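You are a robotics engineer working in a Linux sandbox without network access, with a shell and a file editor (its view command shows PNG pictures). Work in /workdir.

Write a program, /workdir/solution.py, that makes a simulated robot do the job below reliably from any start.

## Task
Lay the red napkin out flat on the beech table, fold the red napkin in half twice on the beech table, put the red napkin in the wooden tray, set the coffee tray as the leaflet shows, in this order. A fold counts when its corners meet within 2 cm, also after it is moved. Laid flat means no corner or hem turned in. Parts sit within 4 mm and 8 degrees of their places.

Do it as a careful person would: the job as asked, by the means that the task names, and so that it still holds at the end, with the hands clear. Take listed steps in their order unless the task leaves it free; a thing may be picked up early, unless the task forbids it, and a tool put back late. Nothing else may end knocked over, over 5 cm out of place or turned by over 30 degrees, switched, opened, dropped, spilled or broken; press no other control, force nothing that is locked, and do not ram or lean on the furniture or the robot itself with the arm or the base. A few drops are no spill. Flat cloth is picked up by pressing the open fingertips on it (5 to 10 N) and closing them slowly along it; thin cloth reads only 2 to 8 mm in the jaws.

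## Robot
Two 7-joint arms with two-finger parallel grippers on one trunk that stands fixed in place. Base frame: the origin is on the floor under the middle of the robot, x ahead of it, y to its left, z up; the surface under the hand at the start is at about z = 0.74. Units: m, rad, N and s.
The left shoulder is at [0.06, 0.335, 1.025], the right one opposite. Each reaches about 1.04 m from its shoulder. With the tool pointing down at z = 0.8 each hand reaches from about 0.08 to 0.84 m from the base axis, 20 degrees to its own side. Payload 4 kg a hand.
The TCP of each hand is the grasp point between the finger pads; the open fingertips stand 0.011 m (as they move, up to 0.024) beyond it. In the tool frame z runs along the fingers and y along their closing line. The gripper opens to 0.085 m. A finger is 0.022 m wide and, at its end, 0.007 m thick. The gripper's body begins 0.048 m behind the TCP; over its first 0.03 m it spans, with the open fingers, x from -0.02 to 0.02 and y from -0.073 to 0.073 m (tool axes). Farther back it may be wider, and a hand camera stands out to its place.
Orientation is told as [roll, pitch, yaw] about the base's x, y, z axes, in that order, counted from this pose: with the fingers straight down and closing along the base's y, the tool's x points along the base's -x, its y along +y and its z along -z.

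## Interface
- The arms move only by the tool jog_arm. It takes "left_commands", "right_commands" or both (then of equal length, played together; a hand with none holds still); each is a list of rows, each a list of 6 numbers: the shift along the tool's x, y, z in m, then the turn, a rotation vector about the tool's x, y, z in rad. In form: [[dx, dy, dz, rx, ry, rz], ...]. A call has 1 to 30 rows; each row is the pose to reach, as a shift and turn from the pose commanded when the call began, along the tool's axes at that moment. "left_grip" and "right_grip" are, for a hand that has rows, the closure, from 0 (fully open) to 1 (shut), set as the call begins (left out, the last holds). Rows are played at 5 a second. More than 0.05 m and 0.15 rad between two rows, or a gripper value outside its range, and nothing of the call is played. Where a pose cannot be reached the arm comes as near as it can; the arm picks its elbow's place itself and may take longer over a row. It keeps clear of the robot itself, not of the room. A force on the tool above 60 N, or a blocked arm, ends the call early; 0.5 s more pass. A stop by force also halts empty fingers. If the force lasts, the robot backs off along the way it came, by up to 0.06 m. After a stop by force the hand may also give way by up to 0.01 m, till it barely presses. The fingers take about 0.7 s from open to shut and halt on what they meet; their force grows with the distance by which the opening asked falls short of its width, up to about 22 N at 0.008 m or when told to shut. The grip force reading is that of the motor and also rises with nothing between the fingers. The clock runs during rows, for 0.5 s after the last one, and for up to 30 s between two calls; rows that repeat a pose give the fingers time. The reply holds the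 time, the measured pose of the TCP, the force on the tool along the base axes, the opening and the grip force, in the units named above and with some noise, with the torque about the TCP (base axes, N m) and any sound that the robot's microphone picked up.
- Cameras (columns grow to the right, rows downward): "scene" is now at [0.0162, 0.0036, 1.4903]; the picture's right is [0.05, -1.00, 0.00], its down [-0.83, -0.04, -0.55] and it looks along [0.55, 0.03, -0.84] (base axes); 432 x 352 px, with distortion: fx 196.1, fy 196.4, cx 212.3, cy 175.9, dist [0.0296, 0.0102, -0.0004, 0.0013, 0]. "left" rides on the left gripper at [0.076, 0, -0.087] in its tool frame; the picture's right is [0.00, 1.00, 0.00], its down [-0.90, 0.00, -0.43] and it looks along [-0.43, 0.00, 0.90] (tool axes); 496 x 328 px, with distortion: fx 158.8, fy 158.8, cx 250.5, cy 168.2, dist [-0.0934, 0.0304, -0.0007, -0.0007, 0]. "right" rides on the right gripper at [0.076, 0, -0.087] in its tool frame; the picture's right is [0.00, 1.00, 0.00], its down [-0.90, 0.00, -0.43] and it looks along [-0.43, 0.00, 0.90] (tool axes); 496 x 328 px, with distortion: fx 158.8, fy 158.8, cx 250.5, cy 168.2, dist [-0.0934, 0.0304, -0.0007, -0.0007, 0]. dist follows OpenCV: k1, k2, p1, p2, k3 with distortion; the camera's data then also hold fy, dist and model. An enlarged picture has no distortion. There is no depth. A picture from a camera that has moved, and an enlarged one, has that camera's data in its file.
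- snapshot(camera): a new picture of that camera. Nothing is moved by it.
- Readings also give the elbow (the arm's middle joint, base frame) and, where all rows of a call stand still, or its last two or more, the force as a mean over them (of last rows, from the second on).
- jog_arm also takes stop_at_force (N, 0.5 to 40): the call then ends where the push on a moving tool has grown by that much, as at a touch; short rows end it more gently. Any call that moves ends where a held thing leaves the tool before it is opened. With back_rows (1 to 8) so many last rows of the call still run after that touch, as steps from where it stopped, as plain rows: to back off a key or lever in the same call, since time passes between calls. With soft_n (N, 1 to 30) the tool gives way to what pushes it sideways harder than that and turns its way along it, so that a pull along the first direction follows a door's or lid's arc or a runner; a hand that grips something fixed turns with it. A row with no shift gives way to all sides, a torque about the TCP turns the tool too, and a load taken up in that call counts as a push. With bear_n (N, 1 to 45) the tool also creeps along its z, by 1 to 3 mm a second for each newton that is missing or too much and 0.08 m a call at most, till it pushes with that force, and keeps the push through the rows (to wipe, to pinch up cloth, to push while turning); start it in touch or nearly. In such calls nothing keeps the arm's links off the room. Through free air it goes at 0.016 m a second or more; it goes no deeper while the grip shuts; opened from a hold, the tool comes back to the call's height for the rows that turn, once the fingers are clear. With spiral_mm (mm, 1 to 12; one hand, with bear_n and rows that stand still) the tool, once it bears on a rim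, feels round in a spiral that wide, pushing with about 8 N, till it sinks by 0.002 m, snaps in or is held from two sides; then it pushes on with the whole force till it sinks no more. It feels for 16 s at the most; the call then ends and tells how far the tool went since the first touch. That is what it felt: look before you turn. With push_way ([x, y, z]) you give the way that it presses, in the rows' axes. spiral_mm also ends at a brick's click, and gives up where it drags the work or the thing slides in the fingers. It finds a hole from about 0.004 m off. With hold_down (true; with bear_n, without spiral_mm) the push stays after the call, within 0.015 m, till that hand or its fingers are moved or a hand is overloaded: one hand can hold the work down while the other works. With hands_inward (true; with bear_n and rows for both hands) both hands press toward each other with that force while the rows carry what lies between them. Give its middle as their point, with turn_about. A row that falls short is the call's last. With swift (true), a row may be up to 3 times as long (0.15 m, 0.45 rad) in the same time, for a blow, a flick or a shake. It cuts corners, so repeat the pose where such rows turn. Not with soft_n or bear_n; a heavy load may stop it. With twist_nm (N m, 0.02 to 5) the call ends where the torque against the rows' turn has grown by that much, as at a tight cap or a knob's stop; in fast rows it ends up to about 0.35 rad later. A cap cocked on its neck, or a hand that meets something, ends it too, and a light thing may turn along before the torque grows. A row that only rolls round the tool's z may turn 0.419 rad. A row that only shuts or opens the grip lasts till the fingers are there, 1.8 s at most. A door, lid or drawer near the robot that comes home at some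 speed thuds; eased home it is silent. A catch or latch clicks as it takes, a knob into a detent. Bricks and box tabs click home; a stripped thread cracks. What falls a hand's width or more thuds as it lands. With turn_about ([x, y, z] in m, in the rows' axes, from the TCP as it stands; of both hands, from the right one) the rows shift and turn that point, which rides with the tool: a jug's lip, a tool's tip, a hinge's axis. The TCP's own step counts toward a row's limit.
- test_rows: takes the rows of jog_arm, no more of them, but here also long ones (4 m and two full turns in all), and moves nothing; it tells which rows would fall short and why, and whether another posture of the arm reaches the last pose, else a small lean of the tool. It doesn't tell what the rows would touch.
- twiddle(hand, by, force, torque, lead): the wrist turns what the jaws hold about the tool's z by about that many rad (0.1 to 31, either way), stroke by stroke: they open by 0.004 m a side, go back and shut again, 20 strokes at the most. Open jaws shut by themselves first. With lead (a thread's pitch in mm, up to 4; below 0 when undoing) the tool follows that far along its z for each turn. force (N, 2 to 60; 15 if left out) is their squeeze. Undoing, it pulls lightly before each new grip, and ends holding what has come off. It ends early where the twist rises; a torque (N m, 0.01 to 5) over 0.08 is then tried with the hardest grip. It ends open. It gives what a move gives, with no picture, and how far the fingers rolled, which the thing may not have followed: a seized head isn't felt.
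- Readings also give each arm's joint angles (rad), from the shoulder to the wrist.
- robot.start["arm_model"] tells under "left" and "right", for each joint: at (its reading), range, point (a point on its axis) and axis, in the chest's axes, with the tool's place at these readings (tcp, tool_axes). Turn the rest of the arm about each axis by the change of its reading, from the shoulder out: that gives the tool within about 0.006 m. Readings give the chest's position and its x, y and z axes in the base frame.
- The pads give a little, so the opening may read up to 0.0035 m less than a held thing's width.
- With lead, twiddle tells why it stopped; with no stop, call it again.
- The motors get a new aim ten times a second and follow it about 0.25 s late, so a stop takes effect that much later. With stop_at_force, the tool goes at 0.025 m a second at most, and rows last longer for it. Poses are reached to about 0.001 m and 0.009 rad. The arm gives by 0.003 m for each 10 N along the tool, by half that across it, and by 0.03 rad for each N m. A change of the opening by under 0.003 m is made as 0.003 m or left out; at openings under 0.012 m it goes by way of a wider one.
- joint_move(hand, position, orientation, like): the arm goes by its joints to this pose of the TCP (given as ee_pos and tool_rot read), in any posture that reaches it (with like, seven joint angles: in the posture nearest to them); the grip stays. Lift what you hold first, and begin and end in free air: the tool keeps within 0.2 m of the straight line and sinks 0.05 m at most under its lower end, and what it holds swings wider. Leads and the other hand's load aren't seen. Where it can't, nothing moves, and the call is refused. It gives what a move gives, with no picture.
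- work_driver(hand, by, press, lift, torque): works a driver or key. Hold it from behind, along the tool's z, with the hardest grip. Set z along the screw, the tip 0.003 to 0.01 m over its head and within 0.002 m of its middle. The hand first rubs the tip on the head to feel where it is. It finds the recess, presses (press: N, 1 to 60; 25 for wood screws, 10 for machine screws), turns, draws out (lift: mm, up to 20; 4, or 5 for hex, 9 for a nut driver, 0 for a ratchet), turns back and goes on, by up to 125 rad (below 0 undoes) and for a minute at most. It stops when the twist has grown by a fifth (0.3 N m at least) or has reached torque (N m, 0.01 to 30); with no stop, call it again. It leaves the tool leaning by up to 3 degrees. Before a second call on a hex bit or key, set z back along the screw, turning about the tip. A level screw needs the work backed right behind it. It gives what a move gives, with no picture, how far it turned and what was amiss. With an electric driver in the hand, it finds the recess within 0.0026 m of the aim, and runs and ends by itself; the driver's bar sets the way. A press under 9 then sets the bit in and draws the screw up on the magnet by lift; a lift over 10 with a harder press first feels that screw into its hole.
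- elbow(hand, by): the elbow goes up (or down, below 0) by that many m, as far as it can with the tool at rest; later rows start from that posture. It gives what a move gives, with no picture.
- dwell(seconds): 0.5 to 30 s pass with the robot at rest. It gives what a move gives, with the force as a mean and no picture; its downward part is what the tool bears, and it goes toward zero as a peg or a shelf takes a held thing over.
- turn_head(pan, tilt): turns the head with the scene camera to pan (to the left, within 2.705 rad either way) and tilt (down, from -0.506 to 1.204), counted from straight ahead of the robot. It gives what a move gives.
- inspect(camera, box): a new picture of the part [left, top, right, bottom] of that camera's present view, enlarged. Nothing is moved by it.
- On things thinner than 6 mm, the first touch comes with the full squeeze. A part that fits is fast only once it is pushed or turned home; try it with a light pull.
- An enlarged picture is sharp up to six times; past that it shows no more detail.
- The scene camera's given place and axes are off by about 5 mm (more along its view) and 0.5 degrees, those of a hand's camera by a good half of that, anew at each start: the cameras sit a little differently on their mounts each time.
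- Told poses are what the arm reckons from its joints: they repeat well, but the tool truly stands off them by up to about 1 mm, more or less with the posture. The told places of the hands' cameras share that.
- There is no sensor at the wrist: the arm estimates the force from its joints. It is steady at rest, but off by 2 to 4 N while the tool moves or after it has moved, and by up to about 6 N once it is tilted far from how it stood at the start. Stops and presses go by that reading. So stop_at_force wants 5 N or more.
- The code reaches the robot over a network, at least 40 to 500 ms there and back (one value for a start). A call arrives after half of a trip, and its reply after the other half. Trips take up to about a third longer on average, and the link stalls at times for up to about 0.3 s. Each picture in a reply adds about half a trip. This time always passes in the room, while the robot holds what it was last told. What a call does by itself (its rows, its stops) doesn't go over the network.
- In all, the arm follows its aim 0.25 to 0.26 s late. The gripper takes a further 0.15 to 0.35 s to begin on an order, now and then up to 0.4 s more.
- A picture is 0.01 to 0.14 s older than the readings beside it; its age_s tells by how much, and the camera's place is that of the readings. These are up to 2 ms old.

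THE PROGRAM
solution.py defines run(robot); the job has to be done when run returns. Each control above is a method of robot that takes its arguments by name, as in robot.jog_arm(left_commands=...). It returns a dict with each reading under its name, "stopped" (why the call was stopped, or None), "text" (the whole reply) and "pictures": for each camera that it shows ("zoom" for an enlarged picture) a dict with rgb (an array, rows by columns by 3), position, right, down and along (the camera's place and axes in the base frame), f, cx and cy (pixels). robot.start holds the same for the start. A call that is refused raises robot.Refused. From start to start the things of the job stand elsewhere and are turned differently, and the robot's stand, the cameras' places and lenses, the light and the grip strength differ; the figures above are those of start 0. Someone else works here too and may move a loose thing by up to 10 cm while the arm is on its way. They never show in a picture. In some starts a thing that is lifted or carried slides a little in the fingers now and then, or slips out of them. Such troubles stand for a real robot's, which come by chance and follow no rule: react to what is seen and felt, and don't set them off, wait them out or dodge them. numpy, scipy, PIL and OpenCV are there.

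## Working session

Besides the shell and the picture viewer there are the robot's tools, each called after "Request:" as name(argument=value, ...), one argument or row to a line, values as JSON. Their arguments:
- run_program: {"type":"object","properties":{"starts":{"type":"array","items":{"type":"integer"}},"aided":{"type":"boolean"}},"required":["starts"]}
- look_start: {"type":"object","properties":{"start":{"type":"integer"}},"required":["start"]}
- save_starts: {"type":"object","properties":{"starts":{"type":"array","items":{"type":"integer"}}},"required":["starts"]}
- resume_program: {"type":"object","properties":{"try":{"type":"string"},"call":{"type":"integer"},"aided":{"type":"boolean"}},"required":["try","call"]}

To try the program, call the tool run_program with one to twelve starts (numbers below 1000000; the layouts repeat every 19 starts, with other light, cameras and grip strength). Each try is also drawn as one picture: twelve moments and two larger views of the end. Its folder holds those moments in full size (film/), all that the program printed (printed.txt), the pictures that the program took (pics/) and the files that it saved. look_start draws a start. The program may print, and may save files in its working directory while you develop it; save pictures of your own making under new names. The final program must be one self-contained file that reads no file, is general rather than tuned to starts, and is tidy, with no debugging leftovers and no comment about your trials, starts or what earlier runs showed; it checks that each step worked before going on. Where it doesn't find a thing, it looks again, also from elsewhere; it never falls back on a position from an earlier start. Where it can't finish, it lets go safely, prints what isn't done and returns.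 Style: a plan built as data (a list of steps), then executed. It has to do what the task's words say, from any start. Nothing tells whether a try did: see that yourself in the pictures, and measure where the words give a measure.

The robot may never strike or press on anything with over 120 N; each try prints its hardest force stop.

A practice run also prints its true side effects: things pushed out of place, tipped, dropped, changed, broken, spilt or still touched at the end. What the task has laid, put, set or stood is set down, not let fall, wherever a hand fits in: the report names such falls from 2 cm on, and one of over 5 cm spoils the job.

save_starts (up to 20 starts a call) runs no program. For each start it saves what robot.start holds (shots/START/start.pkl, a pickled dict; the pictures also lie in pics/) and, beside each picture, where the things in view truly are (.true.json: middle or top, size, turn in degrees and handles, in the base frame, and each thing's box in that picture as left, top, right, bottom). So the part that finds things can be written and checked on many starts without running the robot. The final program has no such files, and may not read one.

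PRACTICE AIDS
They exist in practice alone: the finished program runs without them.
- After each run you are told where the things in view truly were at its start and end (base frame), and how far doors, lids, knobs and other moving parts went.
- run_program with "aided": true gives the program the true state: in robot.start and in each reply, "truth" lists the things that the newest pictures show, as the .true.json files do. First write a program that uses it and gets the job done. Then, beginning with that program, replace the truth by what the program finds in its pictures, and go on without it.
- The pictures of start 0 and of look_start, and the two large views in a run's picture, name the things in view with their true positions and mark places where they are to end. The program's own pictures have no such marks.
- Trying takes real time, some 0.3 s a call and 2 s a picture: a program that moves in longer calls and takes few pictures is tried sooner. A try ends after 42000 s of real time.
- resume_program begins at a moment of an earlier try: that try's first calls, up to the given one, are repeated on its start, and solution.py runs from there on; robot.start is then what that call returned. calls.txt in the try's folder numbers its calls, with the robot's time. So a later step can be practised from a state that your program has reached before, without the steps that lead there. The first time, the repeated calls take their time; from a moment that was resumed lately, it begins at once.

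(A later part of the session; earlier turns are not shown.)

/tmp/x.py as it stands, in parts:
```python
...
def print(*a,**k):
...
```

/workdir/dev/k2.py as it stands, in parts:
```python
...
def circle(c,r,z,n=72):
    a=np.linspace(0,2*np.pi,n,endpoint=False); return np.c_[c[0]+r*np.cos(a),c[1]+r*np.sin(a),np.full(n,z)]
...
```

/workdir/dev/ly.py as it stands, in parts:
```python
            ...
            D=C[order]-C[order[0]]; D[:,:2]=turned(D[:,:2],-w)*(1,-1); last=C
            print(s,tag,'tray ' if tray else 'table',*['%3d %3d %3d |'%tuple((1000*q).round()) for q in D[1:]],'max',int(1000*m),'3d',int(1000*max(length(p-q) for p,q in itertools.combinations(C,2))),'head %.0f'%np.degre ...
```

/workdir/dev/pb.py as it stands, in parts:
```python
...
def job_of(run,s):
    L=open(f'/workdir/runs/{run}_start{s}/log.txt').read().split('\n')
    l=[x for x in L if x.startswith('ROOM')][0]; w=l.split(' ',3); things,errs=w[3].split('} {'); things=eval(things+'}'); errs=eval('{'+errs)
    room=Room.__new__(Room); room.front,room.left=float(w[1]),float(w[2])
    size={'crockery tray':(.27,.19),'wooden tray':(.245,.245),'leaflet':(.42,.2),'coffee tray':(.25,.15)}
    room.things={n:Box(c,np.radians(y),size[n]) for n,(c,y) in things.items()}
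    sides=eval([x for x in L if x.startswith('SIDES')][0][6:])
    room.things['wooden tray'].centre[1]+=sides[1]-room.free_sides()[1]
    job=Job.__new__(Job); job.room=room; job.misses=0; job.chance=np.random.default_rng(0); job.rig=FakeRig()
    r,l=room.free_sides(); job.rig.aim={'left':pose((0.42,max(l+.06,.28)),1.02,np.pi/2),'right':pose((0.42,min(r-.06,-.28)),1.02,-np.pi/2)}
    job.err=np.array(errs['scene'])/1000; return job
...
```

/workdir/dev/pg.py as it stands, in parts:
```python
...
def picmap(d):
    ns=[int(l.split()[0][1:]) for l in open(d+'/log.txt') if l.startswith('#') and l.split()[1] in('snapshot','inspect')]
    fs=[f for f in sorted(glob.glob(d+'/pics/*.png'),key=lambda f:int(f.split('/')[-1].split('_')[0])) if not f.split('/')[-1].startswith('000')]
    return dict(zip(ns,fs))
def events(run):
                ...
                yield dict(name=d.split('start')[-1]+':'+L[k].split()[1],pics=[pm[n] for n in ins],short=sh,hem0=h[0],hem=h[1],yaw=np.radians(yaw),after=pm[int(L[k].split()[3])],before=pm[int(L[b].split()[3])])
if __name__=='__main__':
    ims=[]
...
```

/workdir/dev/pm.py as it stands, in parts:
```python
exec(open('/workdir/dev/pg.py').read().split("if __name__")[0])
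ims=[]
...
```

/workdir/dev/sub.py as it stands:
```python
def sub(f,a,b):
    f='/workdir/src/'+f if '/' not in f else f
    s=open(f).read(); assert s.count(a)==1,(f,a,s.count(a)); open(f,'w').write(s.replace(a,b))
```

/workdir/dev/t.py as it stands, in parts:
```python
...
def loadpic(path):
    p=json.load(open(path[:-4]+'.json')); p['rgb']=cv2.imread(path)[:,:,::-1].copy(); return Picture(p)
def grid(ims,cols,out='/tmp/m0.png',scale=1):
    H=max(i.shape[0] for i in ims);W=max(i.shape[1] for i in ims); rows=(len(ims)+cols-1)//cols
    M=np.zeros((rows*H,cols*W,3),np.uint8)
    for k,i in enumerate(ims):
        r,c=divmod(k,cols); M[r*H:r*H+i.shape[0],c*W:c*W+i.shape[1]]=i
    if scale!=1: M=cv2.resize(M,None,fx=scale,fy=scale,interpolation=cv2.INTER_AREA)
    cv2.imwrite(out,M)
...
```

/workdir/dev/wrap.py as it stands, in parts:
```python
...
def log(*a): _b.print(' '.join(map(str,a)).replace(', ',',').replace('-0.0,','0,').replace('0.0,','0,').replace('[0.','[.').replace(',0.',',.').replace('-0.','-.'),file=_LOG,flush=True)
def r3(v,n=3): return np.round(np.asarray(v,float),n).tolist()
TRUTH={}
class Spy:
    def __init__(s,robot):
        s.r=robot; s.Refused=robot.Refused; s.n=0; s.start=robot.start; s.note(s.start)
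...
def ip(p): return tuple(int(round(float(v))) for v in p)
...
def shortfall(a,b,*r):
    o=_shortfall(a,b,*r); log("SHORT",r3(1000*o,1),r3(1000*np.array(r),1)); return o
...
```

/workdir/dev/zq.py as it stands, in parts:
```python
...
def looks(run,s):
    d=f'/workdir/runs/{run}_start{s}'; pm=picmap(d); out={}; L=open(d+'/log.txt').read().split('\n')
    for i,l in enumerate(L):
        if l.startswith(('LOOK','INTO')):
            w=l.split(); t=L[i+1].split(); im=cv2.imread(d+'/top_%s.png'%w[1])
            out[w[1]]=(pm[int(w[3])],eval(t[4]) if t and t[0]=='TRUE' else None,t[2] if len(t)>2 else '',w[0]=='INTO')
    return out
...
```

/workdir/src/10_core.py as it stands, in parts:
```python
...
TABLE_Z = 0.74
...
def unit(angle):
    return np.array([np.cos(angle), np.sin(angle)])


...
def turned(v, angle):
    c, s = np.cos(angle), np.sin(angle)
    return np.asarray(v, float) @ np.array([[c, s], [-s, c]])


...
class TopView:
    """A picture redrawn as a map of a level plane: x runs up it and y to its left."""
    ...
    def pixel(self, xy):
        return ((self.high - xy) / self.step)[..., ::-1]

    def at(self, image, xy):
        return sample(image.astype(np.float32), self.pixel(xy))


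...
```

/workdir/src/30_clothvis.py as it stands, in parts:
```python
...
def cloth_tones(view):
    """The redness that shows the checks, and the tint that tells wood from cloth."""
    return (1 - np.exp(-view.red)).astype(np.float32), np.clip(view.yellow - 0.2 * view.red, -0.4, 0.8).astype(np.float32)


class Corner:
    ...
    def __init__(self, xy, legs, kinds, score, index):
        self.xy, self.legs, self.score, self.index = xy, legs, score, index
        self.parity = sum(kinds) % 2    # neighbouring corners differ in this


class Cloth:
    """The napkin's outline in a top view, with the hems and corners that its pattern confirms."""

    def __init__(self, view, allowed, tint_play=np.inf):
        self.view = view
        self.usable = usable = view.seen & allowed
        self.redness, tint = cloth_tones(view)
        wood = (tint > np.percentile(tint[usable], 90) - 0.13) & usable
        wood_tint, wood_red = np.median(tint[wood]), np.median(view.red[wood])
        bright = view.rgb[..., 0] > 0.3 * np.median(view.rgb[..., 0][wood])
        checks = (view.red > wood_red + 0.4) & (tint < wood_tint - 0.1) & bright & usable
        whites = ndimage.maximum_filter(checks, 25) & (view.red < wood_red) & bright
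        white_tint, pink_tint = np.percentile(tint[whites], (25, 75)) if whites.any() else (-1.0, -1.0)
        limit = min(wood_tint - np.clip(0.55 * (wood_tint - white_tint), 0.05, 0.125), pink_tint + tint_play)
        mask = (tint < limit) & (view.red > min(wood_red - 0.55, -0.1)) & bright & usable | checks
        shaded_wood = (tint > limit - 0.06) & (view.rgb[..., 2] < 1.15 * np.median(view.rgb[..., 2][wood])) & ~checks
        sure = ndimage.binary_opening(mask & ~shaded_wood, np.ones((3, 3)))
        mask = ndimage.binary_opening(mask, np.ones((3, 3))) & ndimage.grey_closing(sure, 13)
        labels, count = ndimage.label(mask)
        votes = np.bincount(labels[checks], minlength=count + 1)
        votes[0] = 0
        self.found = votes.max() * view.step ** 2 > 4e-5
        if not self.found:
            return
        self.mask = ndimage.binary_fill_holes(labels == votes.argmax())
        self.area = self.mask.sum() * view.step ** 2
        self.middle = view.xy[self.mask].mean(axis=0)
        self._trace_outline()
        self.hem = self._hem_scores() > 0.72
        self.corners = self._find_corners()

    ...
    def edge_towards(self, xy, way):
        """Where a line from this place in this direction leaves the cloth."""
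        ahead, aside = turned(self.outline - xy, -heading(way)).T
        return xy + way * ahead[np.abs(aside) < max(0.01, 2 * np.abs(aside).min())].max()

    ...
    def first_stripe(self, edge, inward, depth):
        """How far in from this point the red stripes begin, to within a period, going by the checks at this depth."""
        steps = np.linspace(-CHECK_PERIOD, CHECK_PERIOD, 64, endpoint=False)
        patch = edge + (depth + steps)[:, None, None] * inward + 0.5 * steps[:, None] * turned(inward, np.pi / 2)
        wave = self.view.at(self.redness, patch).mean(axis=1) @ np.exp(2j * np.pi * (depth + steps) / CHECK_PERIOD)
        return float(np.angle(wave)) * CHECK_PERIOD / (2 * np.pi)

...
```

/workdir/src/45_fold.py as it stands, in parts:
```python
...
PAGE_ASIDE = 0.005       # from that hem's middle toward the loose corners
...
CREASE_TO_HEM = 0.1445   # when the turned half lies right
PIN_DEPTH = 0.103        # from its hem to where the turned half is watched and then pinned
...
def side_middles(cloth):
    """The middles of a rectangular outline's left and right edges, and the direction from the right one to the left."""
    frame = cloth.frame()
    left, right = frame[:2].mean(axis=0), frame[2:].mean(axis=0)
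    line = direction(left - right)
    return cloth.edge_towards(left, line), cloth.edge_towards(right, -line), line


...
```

```bash
cd /workdir; sed -n '/^def fold2/,$p' dev/e7.py; sed -n '/^def fold2/,$p' dev/e8body.py; sed -n 1,200p old/src_021/45_fold.py | sed -n '/def fold_again/,/def put_away/p'; cat dev/x1.py dev/x2.py dev/x3.py | head -90
```

```text
def fold2(job):
    rig=job.rig; Y=np.array([0,1.0])
    C=corners_true(); L=(C[1]+C[2])/2; R=(C[0]+C[3])/2; line=direction(L-R); w=turned(line,-np.pi/2); yaw=heading(w)
    hem=(L+R)/2; crease=hem+0.148*w; g=G; P=PITCH; ys={'right':yaw,'left':yaw+np.pi}; spots={'right':hem+INSET*w,'left':crease-0.015*w}
    rig.dash({h:[tipped(spots[h]+SIDE[h]*0.02*w,0.88,ys[h],Y,0,P),tipped(spots[h],0.78,ys[h],Y,0,P)] for h in HANDS},dict.fromkeys(HANDS,g))
    go(job,[{h:tipped(spots[h],0.742-0.0245+fingertip(g),ys[h],Y,0,P) for h in HANDS}],speed=0.1)
    rig.stay(HANDS,rows=4,bear_n=FORCE); rig.stay(HANDS,gap=0.0,rows=4,bear_n=FORCE); zoom(job,'right','E2')
    def two(s,z,lean): return {h:tipped(spots[h]+s*line,z,ys[h],Y,lean,P) for h in HANDS}
    go(job,[two(0,0.775,0)],speed=0.15); zoom(job,'right','E25'); H=0.918-g/2; go(job,[two(0,H,0)],speed=0.15,rest=1); zoom(job,'right','E3',0.07)
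    if min(c[2] for c in TRUTH['red napkin']['own_corners'])<0.748: return None
    go(job,[two(-0.17,H,0.4)],speed=0.15,rest=3)
    go(job,[two(-0.15,H-0.02,0.4),two(-0.04,H-0.055,0.4),two(0.02,0.79,0.4),two(0.055,0.755,0.4)],speed=0.12,rest=1)
    release(job,HANDS,line,'E'); return spots,line,w
def carry(job,spots,line,w):
    rig=job.rig; cloth=look_at_napkin(job); side_view(job,'E4')
    edge=(spots['left']+spots['right'])/2; edge=edge+line*(((cloth.outline-edge)@line)[np.abs((cloth.outline-edge)@w)<0.03].max()+0.006); log('edge',r3(edge))
    g=0.06; inner=edge-0.051*line; yaw=heading(w)
    rig.dash({'left':[pose(inner+g/2*line,0.95,yaw),pose(inner+g/2*line,0.82,yaw)]},{'left':g}); zoom(job,'left','C0',0.09)
    rig.move({'left':tipped(inner+g/2*line,0.741,yaw,line,0.09)},speed=0.12); rig.stay(['left'],rows=4,bear_n=7)
    for k in range(4):
        g-=0.015; rig.move({'left':shifted(rig.aim['left'],xy=-0.0075*line)},{'left':max(g,0)},speed=0.02,bear_n=7)
        if k==1: zoom(job,'left','C1')
    zoom(job,'left','C2'); at=rig.aim['left'][:2].copy()
    go(job,[{'left':tipped(at-0.03*line,0.82,yaw,line,0)},{'left':tipped(at-0.06*line,0.91,yaw,line,0)}],speed=0.15,rest=2); side_view(job,'C3')
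    tray=np.array(TRUTH['wooden tray']['centre'][:2]); ty=wrap(np.radians(TRUTH['wooden tray']['yaw']),np.pi/2); way=unit(ty+np.pi/2)
    go(job,[{'left':tipped(tray+way*s,z,ty,way,l)} for s,z,l in ((-0.17,0.90,0),(-0.16,0.86,0),(-0.08,0.82,0),(-0.02,0.79,0),(0.03,0.752,0))],speed=0.12,rest=1)
    rig.stay(['left'],rows=2,bear_n=4)
    for k in range(3): rig.move({'left':shifted(rig.aim['left'],xy=0.009*way)},{'left':0.018*(k+1)},speed=0.025,bear_n=4)
    rig.move({'left':shifted(rig.aim['left'],0.1)},speed=0.12)
    close_up(job,['left'],'C4'); job.park(-0.3,0.1); side_view(job,'C5')
def run(robot):
    job=Job(Spy(robot)); log('START',_time.time())
    try:
        job.room=Room(job.rig.snapshot('scene')); o=fold2(job)
        if o: carry(job,*o)
    except Exception: log(_tb.format_exc()); print(_tb.format_exc()[-300:])
    log('END',_time.time())
def fold2(job):
    rig=job.rig; Y=np.array([0,1.0])
    C=corners_true(); L=(C[1]+C[2])/2; R=(C[0]+C[3])/2; line=direction(L-R); w=turned(line,-np.pi/2); yaw=heading(w)
    hem=(L+R)/2; crease=hem+0.148*w; g=G; P=PITCH; ys={'right':yaw,'left':yaw+np.pi}; spots={'right':hem+INSET*w,'left':crease-0.015*w}
    rig.dash({h:[tipped(spots[h]+SIDE[h]*0.02*w,0.88,ys[h],Y,0,P),tipped(spots[h],0.78,ys[h],Y,0,P)] for h in HANDS},dict.fromkeys(HANDS,g))
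    go(job,[{h:tipped(spots[h],0.742-0.0245+fingertip(g),ys[h],Y,0,P) for h in HANDS}],speed=0.1)
    rig.stay(HANDS,rows=4,bear_n=FORCE); rig.stay(HANDS,gap=0.0,rows=4,bear_n=FORCE); zoom(job,'right','E2')
    def two(s,z,lean): return {h:tipped(spots[h]+s*line,z,ys[h],Y,lean,P) for h in HANDS}
    H=0.93-g/2; go(job,[two(0,H,0)],speed=0.15,rest=1); zoom(job,'right','E3',0.07)
    if 0.0016<rig.gap('right')<0.0026: return None
    go(job,[two(-0.17,H,0.4)],speed=0.15,rest=3)
    go(job,[two(-0.15,H-0.028,0.4),two(-0.04,H-0.068,0.4),two(0.02,0.79,0.4),two(0.055,0.755,0.4)],speed=0.12,rest=1)
    zoom(job,'right','E35',0.1); release(job,HANDS,line,'E'); return spots,line,w
def carry(job,spots,line,w):
    rig=job.rig; cloth=look_at_napkin(job); side_view(job,'E4')
    edge=(spots['left']+spots['right'])/2; edge=edge+line*(((cloth.outline-edge)@line)[np.abs((cloth.outline-edge)@w)<0.03].max()+0.006); log('edge',r3(edge))
    yaw=heading(w); g=0.06 if SCRAPE else 0.085; spot=edge-(0.051-g/2 if SCRAPE else 0.0735)*line
    rig.dash({'left':[pose(spot,0.95,yaw),pose(spot,0.82,yaw)]},{'left':g}); zoom(job,'left','C0',0.09)
    rig.move({'left':tipped(spot,0.746-0.0245+fingertip(g),yaw,line,0.09*SCRAPE)},speed=0.12); rig.stay(['left'],rows=4,bear_n=7 if SCRAPE else 10)
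    for k in range(4*SCRAPE):
        g-=0.015; rig.move({'left':shifted(rig.aim['left'],xy=-0.0075*line)},{'left':max(g,0)},speed=0.02,bear_n=7)
        if k==1: zoom(job,'left','C1')
    if not SCRAPE: rig.stay(['left'],gap=0.0,rows=4,bear_n=10)
    zoom(job,'left','C2'); at=rig.aim['left'][:2].copy()
    tray=np.array(TRUTH['wooden tray']['centre'][:2]); ty=wrap(np.radians(TRUTH['wooden tray']['yaw']),np.pi/2); way=unit(ty+np.pi/2)
    if SCRAPE:
        go(job,[{'left':tipped(at-0.03*line,0.82,yaw,line,0)},{'left':tipped(at-0.06*line,0.89,yaw,line,0)}],speed=0.15,rest=2); side_view(job,'C3')
        go(job,[{'left':tipped(tray+way*s,z,ty,way,l)} for s,z,l in ((-0.16,0.89,0),(-0.15,0.85,0),(-0.08,0.815,0),(-0.02,0.785,0),(0.03,0.752,0))],speed=0.12,rest=1)
        rig.stay(['left'],rows=2,bear_n=4); log('x'); zoom(job,'left','C35',0.1)
        for k in range(3): rig.move({'left':shifted(rig.aim['left'],xy=0.009*way)},{'left':0.018*(k+1)},speed=0.025,bear_n=4)
    else:
        go(job,[{'left':tipped(at,0.85,yaw,line,0)}],speed=0.15,rest=2); side_view(job,'C3')
        go(job,[{'left':tipped(tray,z,ty,way,0)} for z in (0.85,0.752)],speed=0.12,rest=1); zoom(job,'left','C35',0.1)
        rig.stay(['left'],rows=2,bear_n=10); rig.stay(['left'],gap=0.085,rows=6,bear_n=10)
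    rig.move({'left':shifted(rig.aim['left'],0.1)},speed=0.12)
    close_up(job,['left'],'C4'); job.park(-0.3,0.1); side_view(job,'C5')
def run(robot):
    job=Job(Spy(robot)); log('START',_time.time())
    try:
        job.room=Room(job.rig.snapshot('scene')); o=fold2(job)
        if o: carry(job,*o)
    except Exception: log(_tb.format_exc()); print(_tb.format_exc()[-300:])
    log('END',_time.time())
def fold_again(job):
    """Lift the folded strip by the middles of its long edges, and lay it down toward the left."""
    for _ in range(FOLD_TRIES):
        cloth = look_at_napkin(job)
        if not is_rectangle(cloth, (NAPKIN / 2, NAPKIN), 0.025):
            break
        middle, forward, leftward = axes_across(cloth)
        near, far = cloth.edge_towards(middle, -forward), cloth.edge_towards(middle, forward)
        pinches = {"left": Pinch(far - 0.017 * forward, heading(forward) + np.pi, FOLD2[0], 0.05 * forward),
                   "right": Pinch(near + FOLD2[1] * forward, heading(forward), FOLD2[0], -0.05 * forward)}
        if not take(job, cloth, pinches, force=FOLD2[2]):
            continue
        top, last = 0.93 - FOLD2[0] / 2, min(0.055, 0.085 - middle[1])

        def poses(along, z, lean):
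            return {hand: fingertips_at(pinch.spot + along * leftward, z, pinch.ridge, pinch.lean + lean * leftward)
                    for hand, pinch in pinches.items()}

        follow(job, [poses(0, top, 0)], speed=0.15, rest=1)
        follow(job, [poses(last - 0.225, top, 0.4)], speed=0.15, rest=2)
        follow(job, [poses(last + along, z, 0.4) for along, z in
                     ((-0.205, top - 0.028), (-0.095, top - 0.068), (-0.035, 0.79), (0, 0.755))], speed=0.12, rest=1)
        slip_off(job, HANDS, leftward, 0.045)
        if is_rectangle(look_at_napkin(job), (NAPKIN / 2, NAPKIN / 2), 0.045):
            return
        break
    raise StepFailed("the second fold is not true")


def scoop_up(job):
    """Take the folded napkin by the middle of its far crease. Returns that crease's outward direction.

    One finger holds the layers down while the other, on the table, pushes them all up against it.
    """
    rig = job.rig
    for _ in range(FOLD_TRIES):
        cloth = look_at_napkin(job)
        middle, forward, leftward = axes_across(cloth)
        pinch = Pinch(cloth.edge_towards(middle, forward) - 0.021 * forward, heading(leftward), 0.06, 0.09 * forward)
        if approach(job, cloth, {"left": pinch}):
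            rig.move({"left": pinch.tool("left", 0.007)}, speed=0.12)
            rig.stay(["left"], rows=4, bear_n=7)
            for gap in (0.045, 0.03, 0.015, 0.0):
                rig.move({"left": shifted(rig.aim["left"], xy=-0.0075 * forward)}, {"left": gap}, speed=0.02, bear_n=7)
            if holding(job, ["left"]):
                job.misses = 0
                return forward
            let_go(job, {"left": 0.054}, {"left": 0.027 * forward})
        job.misses += 1
    raise StepFailed("the folded napkin could not be picked up")


def move_folded(job, find_place):
    """Lift the folded napkin, which lets its layers hang true, and lay it down at a place."""
    rig = job.rig
    forward = scoop_up(job)
    spot, yaw = rig.aim["left"][:2].copy(), rig.aim["left"][5]
    follow(job, [{"left": fingertips_at(spot - back * forward, z, yaw)} for back, z in ((0.03, 0.82), (0.06, 0.905))],
           speed=0.15, rest=1)
    centre, way, floor = find_place()
    yaw += wrap(heading(way) - heading(forward))
    follow(job, [{"left": within_reach("left", fingertips_at(centre + along * way, z, yaw))} for along, z in
                 ((-0.16, 0.905), (-0.15, 0.85), (-0.08, 0.815), (-0.02, 0.785), (0.025, floor + 0.007))],
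           speed=0.12, spin=0.5, rest=1)
    rig.stay(["left"], rows=2, bear_n=4)
    for gap in (0.018, 0.036, 0.054):
        rig.move({"left": shifted(rig.aim["left"], xy=0.009 * way)}, {"left": gap}, speed=0.025, go_on=True, bear_n=4)
    rig.move({"left": shifted(rig.aim["left"], 0.1)}, speed=0.12, go_on=True)


def square_up(job):
    move_folded(job, lambda: (np.array([job.room.front + 0.17, job.strip_middle()]), FORWARD, TABLE_Z))
    look_at_napkin(job)


def put_away(job):
def body(job):
    rig=job.rig; PEEK[0]=1; job.top_stripes=np.array([-0.0146,0.006])
    for h in HANDS: rig.dash({h:rig.aim[h]},{h:FULL_GAP})
    for f in (fold_again,put_away):
        try: f(job); print(f.__name__,'ok',apart(),(1000*(C3()[1:,:2]-C3()[0,:2])).round().tolist())
        except StepFailed as e: print(e,apart(),(1000*(C3()[1:,:2]-C3()[0,:2])).round().tolist())
def rel(job,tag,pic=True):
    rig=job.rig; P=rig.snapshot('left')
    if pic: cv2.imwrite('top_%s.png'%tag,cv2.resize(P.rgb[:,60:440,::-1],None,fx=1.1,fy=1.1,interpolation=cv2.INTER_CUBIC))
    C=C3(); truth(tag); print(tag,(1000*(C[1:,:2]-C[0,:2])).round().astype(int).tolist(),'z',(1000*(C[:,2]-.74)).round().astype(int).tolist(),'gap %.1f'%(1000*rig.gap('left')),'max',apart()[-1])
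def scoop2(job,edge,outward,yaw,lean=0.05,force=8,depth=0.046,drag=0.0,steps=3):
    rig=job.rig; op=depth+0.008
    pinch = Pinch(edge - (depth - op / 2) * outward, yaw, op, lean * outward)
    rig.dash({"left": [pinch.tool("left", 0.16),pinch.tool("left", 0.06)]},{'left':op})
    rig.move({"left": pinch.tool("left", 0.005)}, speed=0.1)
    rig.stay(["left"], rows=5, bear_n=force)
    for gap in op * np.arange(steps)[::-1] / steps:
        rig.move({"left": shifted(rig.aim["left"], xy=-(op/2+drag) / steps * outward)}, {"left": gap}, speed=0.02*(1+2*drag/op), bear_n=force)
    return pinch.spot - (op / 2+drag) * outward
def release(job,way,op=0.048):
    rig=job.rig
    for gap in op*np.array([1,2,3])/3:
        rig.move({"left": shifted(rig.aim["left"], xy=op/6 * way)}, {"left": gap}, speed=0.025, go_on=True)
    rig.move({"left": shifted(rig.aim["left"], 0.06)}, speed=0.12, go_on=True)
TRAY=np.array([0.375,0.388]); TYAW=np.radians(77)
def side_tow(job,**k):
    line=Y; tips=scoop2(job,np.array([0.357,-0.004]),line,np.pi,**k); rel(job,'A'); depth=k.get('depth',0.046)
    way=unit(TYAW+0.03); end,yaw=TRAY+(NAPKIN/4-depth+0.005)*way, across_yaw('left',way)
    lead(job,'left',[fingertips_at(tips+0.03*line,0.785,np.pi),fingertips_at(end-0.22*way,0.805,yaw)],speed=0.1,spin=0.5,rest=1); rel(job,'B')
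    lead(job,'left',[fingertips_at(end-back*way,z,yaw) for back,z in ((0.1,0.805),(0.035,0.777),(0,TRAY_FLOOR_Z+0.011))],speed=0.1,spin=0.5,rest=1); rel(job,'C')
    release(job,way,depth); rel(job,'D')
def corner_tow(job,edge,outward,lead_by,**k):
    yaw0=heading(outward)+np.pi/2
    tips=scoop2(job,edge,outward,yaw0,**k); rel(job,'A'); depth=k.get('depth',0.046)
    travel=np.radians(108); turn=travel-np.pi/4; way=unit(travel); end,yaw=TRAY+lead_by*way,yaw0+turn
    lead(job,'left',[fingertips_at(tips+0.03*unit(0.8),0.78,yaw0),fingertips_at(end-0.24*way,0.795,yaw)],speed=0.1,spin=0.5,rest=1); rel(job,'B')
    lead(job,'left',[fingertips_at(end-back*way,z,yaw) for back,z in ((0.1,0.795),(0.04,0.777),(0,TRAY_FLOOR_Z+0.011))],speed=0.1,spin=0.5,rest=1); rel(job,'C')
    release(job,turned(outward,turn),depth); rel(job,'D')
CC=np.array([0.431,-0.004])
def setup(robot):
    job=Job(Spy(robot)); log('START',_time.time()); rig=job.rig
    room=job.room=Room.__new__(Room); room.front,room.left=0.205,0.546
    room.things={'crockery tray':Box((.52,-.405),np.radians(-78),(.27,.19)),'wooden tray':Box((.44,.397),np.radians(-94),(.245,.245)),'leaflet':Box((.743,-.138),np.radians(-102),(.42,.2)),'coffee tray':Box((.292,-.434),np.radians(-90),(.25,.15))}
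    job.top_stripes=TOPS
    rig.snapshot('scene'); return job
def rel(job,tag,hand):
    rig=job.rig; P=rig.snapshot(hand)
    cv2.imwrite('top_%s.png'%tag,cv2.resize(P.rgb[:,60:440,::-1],None,fx=1.1,fy=1.1,interpolation=cv2.INTER_CUBIC))
    C=C3(); truth(tag); print(tag,(1000*(C-[0,0,.74])).round().astype(int).tolist(),'F%.0f'%rig.force(hand)[2],'max',apart()[-1])
def wipe(job,hand,edge,out,floor,tag):
    rig=job.rig; yaw=across_yaw(hand,out)
    T=lambda inset,h: fingertips_at(edge-inset*out,floor+h,yaw)
    rig.dash({hand:[shifted(T(0.06,0.02),0.1),shifted(T(0.06,0.02),0.04)]},{hand:0.0})
    lead(job,hand,[T(0.06,0.018),T(0.035,0.013),T(0.016,0.010)],speed=0.07,rest=1); rel(job,tag+'1',hand)
    rig.stay([hand],rows=4,bear_n=8); rel(job,tag+'2',hand)
    rig.move({hand:shifted(rig.aim[hand],0.06)},speed=0.15); rel(job,tag+'3',hand)
def nudge(job,hand,xy,by,floor,tag,h=0.0045):
    rig=job.rig; t=fingertips_at(xy,floor+h,SIDE[hand]*np.pi/2)
    rig.dash({hand:[shifted(t,0.12),shifted(t,0.04)]},{hand:0.0})
    lead(job,hand,[t],speed=0.08,rest=1); rel(job,tag+'1',hand)
    lead(job,hand,[shifted(t,xy=by)],speed=0.03,rest=1)
    rig.move({hand:shifted(rig.aim[hand],0.06)},speed=0.15); rel(job,tag+'2',hand)
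def body(job):
    rel(job,'A','right')
    wipe(job,'right',np.array([0.356,-0.117]),-Y,TABLE_Z,'B')
    if C3()[:,2].max()>0.753: wipe(job,'right',np.array([0.305,-0.117]),-Y,TABLE_Z,'C')
    nudge(job,'right',np.array([0.33,-0.075]),np.array([-0.007,-0.007]),TABLE_Z,'D')
    c=look_at_napkin(job); print('est',corner_spread(job,c,2))
    try: put_away(job)
    except StepFailed as e: print(e)
    rel(job,'E','left')
    C=C3(); mid=np.array(TRUTH['red napkin']['centre'][:2]); out=direction(C[:,:2].mean(0)-mid)
    nudge(job,'left',C[:,:2].mean(0)-0.06*out,0.012*out,TRAY_FLOOR_Z,'F')
```

```bash
cd /workdir; python3 - <<'E'
exec(open('dev/sub.py').read())
sub('30_clothvis.py','''    def __init__(self, view, allowed, tint_play=np.inf):
''','''    def __init__(self, view, allowed, tint_play=np.inf, in_shade=False):
''')
sub('30_clothvis.py','''        sure = ndimage.binary_opening(mask & ~shaded_wood, np.ones((3, 3)))
''','''        sure = ndimage.binary_opening(mask if in_shade else mask & ~shaded_wood, np.ones((3, 3)))
''')
E
cat > dev/pa.py <<'E'
"""page-held measures against the true outcome"""
exec(open('/workdir/dev/pg.py').read().split("if __name__")[0])
def table(run):
  for e in events(run):
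    s,tag=e['name'].split(':'); L=open(f'/workdir/runs/{run}_start{s}/log.txt').read().split('\n')
    k=[i for i,l in enumerate(L) if l.startswith('LOOK '+tag)][0]
    T=[(i,l.split()) for i,l in enumerate(L[:k+2]) if l.startswith('TRUE')]
    e['C']=np.array(eval(T[-1][1][4])) if T else None
    fl=[(i,w) for i,w in T if float(w[2])>0.9]
    if T:
        C=np.array(eval(fl[-1][1][4])); c=C[:,:2]-C[:,:2].mean(0); e['order']=[int(np.argmax(c@v)) for v in((1,-1),(-1,-1),(-1,1),(1,1))]
        e['Cpage']=np.array(eval([w for i,w in T if w[1]=='page'][-1][4]))
    looks=[l for l in L[:k] if l.startswith('LOOK')]; pm=picmap(f'/workdir/runs/{run}_start{s}')
    e['flat']=pm[int([l for l in looks if float(l.split()[7])>0.85][-1].split()[3])]
    yield e
def cloth_of(f,**k):
    P=loadpic(f); v=TopView(P,(0.2,-0.25),(0.66,0.28),z=0.742); return Cloth(v,v.xy[...,0]>0,**k)
if __name__=='__main__':
  for run in sys.argv[1:]:
    for e in table(run):
        way=unit(e['yaw']+np.pi/2); way*=-np.sign(way[1]); hem=e['hem0']; low,high=hem-(0.13,0.06),hem+(0.13,0.2); fw=turned(way,np.pi/2)
        v=TopView(loadpic(e['pics'][-1]),low,high,z=TABLE_Z+0.002); c=Cloth(v,v.xy[...,0]>0,in_shade=True)
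        ends=np.array([(c.edge_towards(hem+a*fw,way)-hem)@way for a in (-0.064,-0.05, 0.008, 0.021, 0.034, 0.047, 0.06)])
        h=hem+way*np.clip(np.percentile(ends[[0,2,3,4,5,6]],25),-0.02,0.02)
        b=cloth_of(e['before']); left,right,line=side_middles(b); fs=b.first_stripe(left-PAGE_ASIDE*fw,way,PIN_DEPTH)
        crease=np.array([(h-c.edge_towards(h+a*fw,-way))@way for a in(-0.05,0,0.05)])
        rough=0.002+1.4*(np.median(crease)-CREASE_TO_HEM)
        sh=[shortfall(c.first_stripe(h+a*fw,-way,PIN_DEPTH),fs,rough) for a in(-0.04,-0.005,0.04)]
        o='%7s ends %s crease %s short %s'%(e['name'],(1000*ends).round().astype(int),(1000*crease).round().astype(int),(1000*np.array(sh)).round().astype(int))
        if e['C'] is not None:
            C=e['C'][e['order']]; D=C-C[0]; D[:,:2]=np.c_[D[:,:2]@way,-D[:,:2]@fw]
            o+=' truehem %s'%((1000*(e['Cpage'][e['order']][:2,:2]-hem)@way).round().astype(int))+' '+' '.join('%3d %3d %3d |'%tuple((1000*q).round()) for q in D[1:])
        print(o)
E
python3 dev/pa.py 040 046
```

```text
  20:19 ends [  4   4 -12 -12  -9  -8  -9] crease [137 136 135] short [ 2  0 -3] truehem [3 4]   1   1   1 |   2  -5   2 | -18   1  17 |
  24:08 ends [ -4  -4 -12  -7  -7  -7  -7] crease [144 143 141] short [ 3  0 -4] truehem [-7 -4]   3   2   1 |   6  -2   7 | -15  -6  23 |
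  24:18 ends [-2 -2 -8 -7 -6 -6 -6] crease [144 146 147] short [-1 -1 -3] truehem [-3 -5]  -1  -1   2 |  -2   3   7 |  -7   4   7 |
  27:09 ends [ 3  3 -4 -1 -1 -1 -1] crease [142 143 143] short [5 4 0] truehem [3 3]   0  -4   1 | -14  -7  29 | -22  -2  25 |
  29:14 ends [1 1 2 2 2 2 2] crease [145 143 143] short [ 2  1 -3] truehem [-11  -7]   4   0   2 |   9 -10  -4 |  -8   3  17 |
  35:11 ends [-3 -3  6  6  6  1 -4] crease [136 135 135] short [-26 -27 -28] truehem [-8 -6]   2   2   0 |  28  -4   9 | -29   1   6 |
  38:12 ends [-1 -1 -2 -2 -1  0  0] crease [198 183 159] short [67 42 54] truehem [0 1]   1   2   0 |   0  -7  14 | -161  31   1 |
  41:08 ends [-4 -3 -4 -3 -3 -2 -2] crease [148 147 144] short [2 2 1] truehem [-4 -5]  -2  -1   2 |   2  -5   7 |  -7  -2   6 |
  45:09 ends [ 8  8 -5 -5 -7 -7  5] crease [134 133 133] short [-16 -17 -18] truehem [ 6 10]   4  -1   0 |   6  -4   2 |   2  -1   7 |
 115:13 ends [  1   2 -36   2   2   0  -8] crease [147 149 138] short [-3 14 -7] truehem [ 2 -3]  -1  -2  10 |  -4   0  13 | -27  12   6 |
 116:24 ends [  0   0   7 -20 -18 -13 -13] crease [134 133 133] short [ 1 -1 -5] truehem [-1 -5]  -3  -2   4 |  -9   6   4 | -18  10   2 |
 117:14 ends [ 5  5 11 -5 -2 -4 -7] crease [144 143 141] short [11  8  3] truehem [-4 -3]   1   2   1 | -15   9   1 | -24  13   1 |
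 118:19 ends [ -8  -8 -11 -10  -9  -9 -10] crease [146 145 141] short [ 2 -1 -7] truehem [-10 -14]  -4  -1   8 |   5 -11  15 | -16 -17  40 |
 119:11 ends [ 3  3  1 -2  0  2  2] crease [157 156 155] short [14 14 13] truehem [-4  7]  10  18   0 | -13  12   9 | -23  20   9 |
 126:10 ends [  9  10 -23 -19   5   5   4] crease [136 133 130] short [ 3  0 -9] truehem [-1 -2]  -1  -2   4 | -12   5  11 | -25   9   7 |
 127:16 ends [ -1  -1   6 -14  -8  -9 -11] crease [147 143 137] short [11  8  0] truehem [-1 -6]  -5   1   1 | -24  -1  10 |  -9   3  12 |
 128:17 ends [11  7 17  4  4  4  4] crease [204 178 159] short [52 62 54] truehem [-2  1]   3  -1   0 |  27   1   5 | -159  10   0 |
 129:08 ends [-1 -1 47 -9 -9 -8 -8] crease [142 143 141] short [-6 -4 -3] truehem [-1 -3]  -3  -8   0 |  -3  -3   1 |  -4 -17  12 |
 129:25 ends [  2   2  47 -15 -16 -15 -15] crease [144 143 141] short [4 4 3] truehem [-8  0]   4  -1   0 | -21  10   6 | -28   6   6 |
 130:10 ends [ -6  -6  -7  -7  -7  -7 -11] crease [146 145 142] short [-1 -2 -5] truehem [-11  -7]   3   2   2 |   5   4   3 |   4  -1   4 |
 131:20 ends [ -6  -6   1 -14 -14 -14 -18] crease [146 147 149] short [-6 -4  0] truehem [-10  -3]   8  -4   2 |   0 -11  20 |  -3  -8  17 |
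```

```bash
cd /workdir; cat > dev/pe.py <<'E'
exec(open('/workdir/dev/pa.py').read().rsplit("if __name__",1)[0])
def hem_edge(view,hem,way,asides):
    steps=np.arange(-30,31)*0.001; fw=turned(way,np.pi/2)
    tint=cloth_tones(view)[1]
    prof=view.at(tint,hem+steps[:,None,None]*way+np.asarray(asides)[:,None]*fw).mean(axis=1)
    rise=ndimage.gaussian_filter1d(prof,2,order=1)
    k=np.argmax(rise*(np.abs(steps+0.003)<0.018))
    return steps[k],rise[k]
if __name__=='__main__':
  ims=[]
  for run in sys.argv[1:]:
    for e in table(run):
        way=unit(e['yaw']+np.pi/2); way*=-np.sign(way[1]); hem=e['hem0']; low,high=hem-(0.13,0.06),hem+(0.13,0.2); fw=turned(way,np.pi/2)
        v=TopView(loadpic(e['pics'][-1]),low,high,z=TABLE_Z+0.002); c=Cloth(v,v.xy[...,0]>0,in_shade=True)
        bands=[np.arange(a,a+16)*0.001 for a in(-64,-50,25,45)]
        E=np.array([hem_edge(v,hem,way,b) for b in bands]); h=hem+way*np.median(E[:,0])
        b=cloth_of(e['before']); left,right,line=side_middles(b); fs=b.first_stripe(left-PAGE_ASIDE*fw,way,PIN_DEPTH)
        crease=np.array([(h-c.edge_towards(h+a*fw,-way))@way for a in(-0.05,0,0.05)])
        rough=0.002+1.4*(np.median(crease)-CREASE_TO_HEM)
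        sh=[shortfall(c.first_stripe(h+a*fw,-way,PIN_DEPTH),fs,rough) for a in(-0.04,-0.005,0.04)]
        o='%7s edge %s rise %s crease %s short %s'%(e['name'],(1000*E[:,0]).round().astype(int),(1000*E[:,1]).round().astype(int),(1000*crease).round().astype(int),(1000*np.array(sh)).round().astype(int))
        if e['C'] is not None:
            C=e['C'][e['order']]; D=C-C[0]; D[:,:2]=np.c_[D[:,:2]@way,-D[:,:2]@fw]
            o+=' truehem %s'%((1000*(e['Cpage'][e['order']][:2,:2]-hem)@way).round().astype(int))+' '+' '.join('%3d %3d %3d |'%tuple((1000*q).round()) for q in D[1:])
        print(o)
        im=np.clip(v.rgb[...,::-1]-4,0,255).astype(np.uint8).copy()
        for bd,(s,_) in zip(bands,E):
            for a in bd[::3]: cv2.circle(im,ip(v.pixel(hem+s*way+a*fw)),0,(0,255,0),-1)
        cv2.putText(im,e['name'],(2,42),0,0.45,(0,0,0),1); ims.append(im[30:230,20:240])
  grid(ims,7)
E
python3 dev/pe.py 040 046
```

```text
  20:19 edge [4 4 3 3] rise [32 34 85 91] crease [152 151 150] short [17 15 12] truehem [3 4]   1   1   1 |   2  -5   2 | -18   1  17 |
  24:08 edge [-3 -3 -5 -6] rise [26 32 31 53] crease [147 146 144] short [6 4 0] truehem [-7 -4]   3   2   1 |   6  -2   7 | -15  -6  23 |
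  24:18 edge [-3 -3 -4 -4] rise [29 29 40 61] crease [147 149 150] short [2 2 0] truehem [-3 -5]  -1  -1   2 |  -2   3   7 |  -7   4   7 |
  27:09 edge [4 2 1 1] rise [39 49 61 84] crease [145 145 146] short [8 7 3] truehem [3 3]   0  -4   1 | -14  -7  29 | -22  -2  25 |
  29:14 edge [1 2 3 3] rise [27 33 51 56] crease [145 144 144] short [ 3  2 -2] truehem [-11  -7]   4   0   2 |   9 -10  -4 |  -8   3  17 |
  35:11 edge [-3 -3  5 -3] rise [35 31 24 33] crease [135 134 134] short [-28 -28 -29] truehem [-8 -6]   2   2   0 |  28  -4   9 | -29   1   6 |
  38:12 edge [-1 -1 -1  0] rise [30 31 35 56] crease [199 184 160] short [68 43 55] truehem [0 1]   1   2   0 |   0  -7  14 | -161  31   1 |
  41:08 edge [-4 -2 -1 -1] rise [34 28 38 62] crease [151 149 146] short [4 4 4] truehem [-4 -5]  -2  -1   2 |   2  -5   7 |  -7  -2   6 |
  45:09 edge [8 8 7 7] rise [32 27 64 64] crease [148 147 147] short [-2 -3 -4] truehem [ 6 10]   4  -1   0 |   6  -4   2 |   2  -1   7 |
 115:13 edge [2 2 4 5] rise [53 48 63 81] crease [156 158 147] short [ 8 25  3] truehem [ 2 -3]  -1  -2  10 |  -4   0  13 | -27  12   6 |
 116:24 edge [ 0  0 -4 -4] rise [42 49 69 87] crease [149 148 148] short [16 14 10] truehem [-1 -5]  -3  -2   4 |  -9   6   4 | -18  10   2 |
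 117:14 edge [6 5 5 5] rise [32 24 59 73] crease [154 153 151] short [21 18 12] truehem [-4 -3]   1   2   1 | -15   9   1 | -24  13   1 |
 118:19 edge [-8 -8 -8 -8] rise [27 27 35 58] crease [148 147 143] short [ 4  1 -5] truehem [-10 -14]  -4  -1   8 |   5 -11  15 | -16 -17  40 |
 119:11 edge [3 0 0 4] rise [16 22 27 63] crease [158 157 157] short [16 15 14] truehem [-4  7]  10  18   0 | -13  12   9 | -23  20   9 |
 126:10 edge [ 8 10  8  8] rise [35 31 44 73] crease [157 154 151] short [24 21 12] truehem [-1 -2]  -1  -2   4 | -12   5  11 | -25   9   7 |
 127:16 edge [-1 -1  0 -1] rise [30 28 53 58] crease [156 152 147] short [20 18 10] truehem [-1 -6]  -5   1   1 | -24  -1  10 |  -9   3  12 |
 128:17 edge [7 7 4 5] rise [30 34 31 55] crease [206 180 161] short [54 64 55] truehem [-2  1]   3  -1   0 |  27   1   5 | -159  10   0 |
 129:08 edge [-1 -2 -6 -6] rise [40 32 68 85] crease [147 148 146] short [-1  1  2] truehem [-1 -3]  -3  -8   0 |  -3  -3   1 |  -4 -17  12 |
 129:25 edge [ 2  1 -2 -3] rise [33 26 54 77] crease [158 158 155] short [21 19 18] truehem [-8  0]   4  -1   0 | -21  10   6 | -28   6   6 |
 130:10 edge [-5 -5 -5 -5] rise [29 28 36 71] crease [148 147 144] short [ 1  0 -3] truehem [-11  -7]   3   2   2 |   5   4   3 |   4  -1   4 |
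 131:20 edge [ -5  -5 -13 -16] rise [32 49 63 72] crease [151 152 154] short [-1  1  6] truehem [-10  -3]   8  -4   2 |   0 -11  20 |  -3  -8  17 |
```

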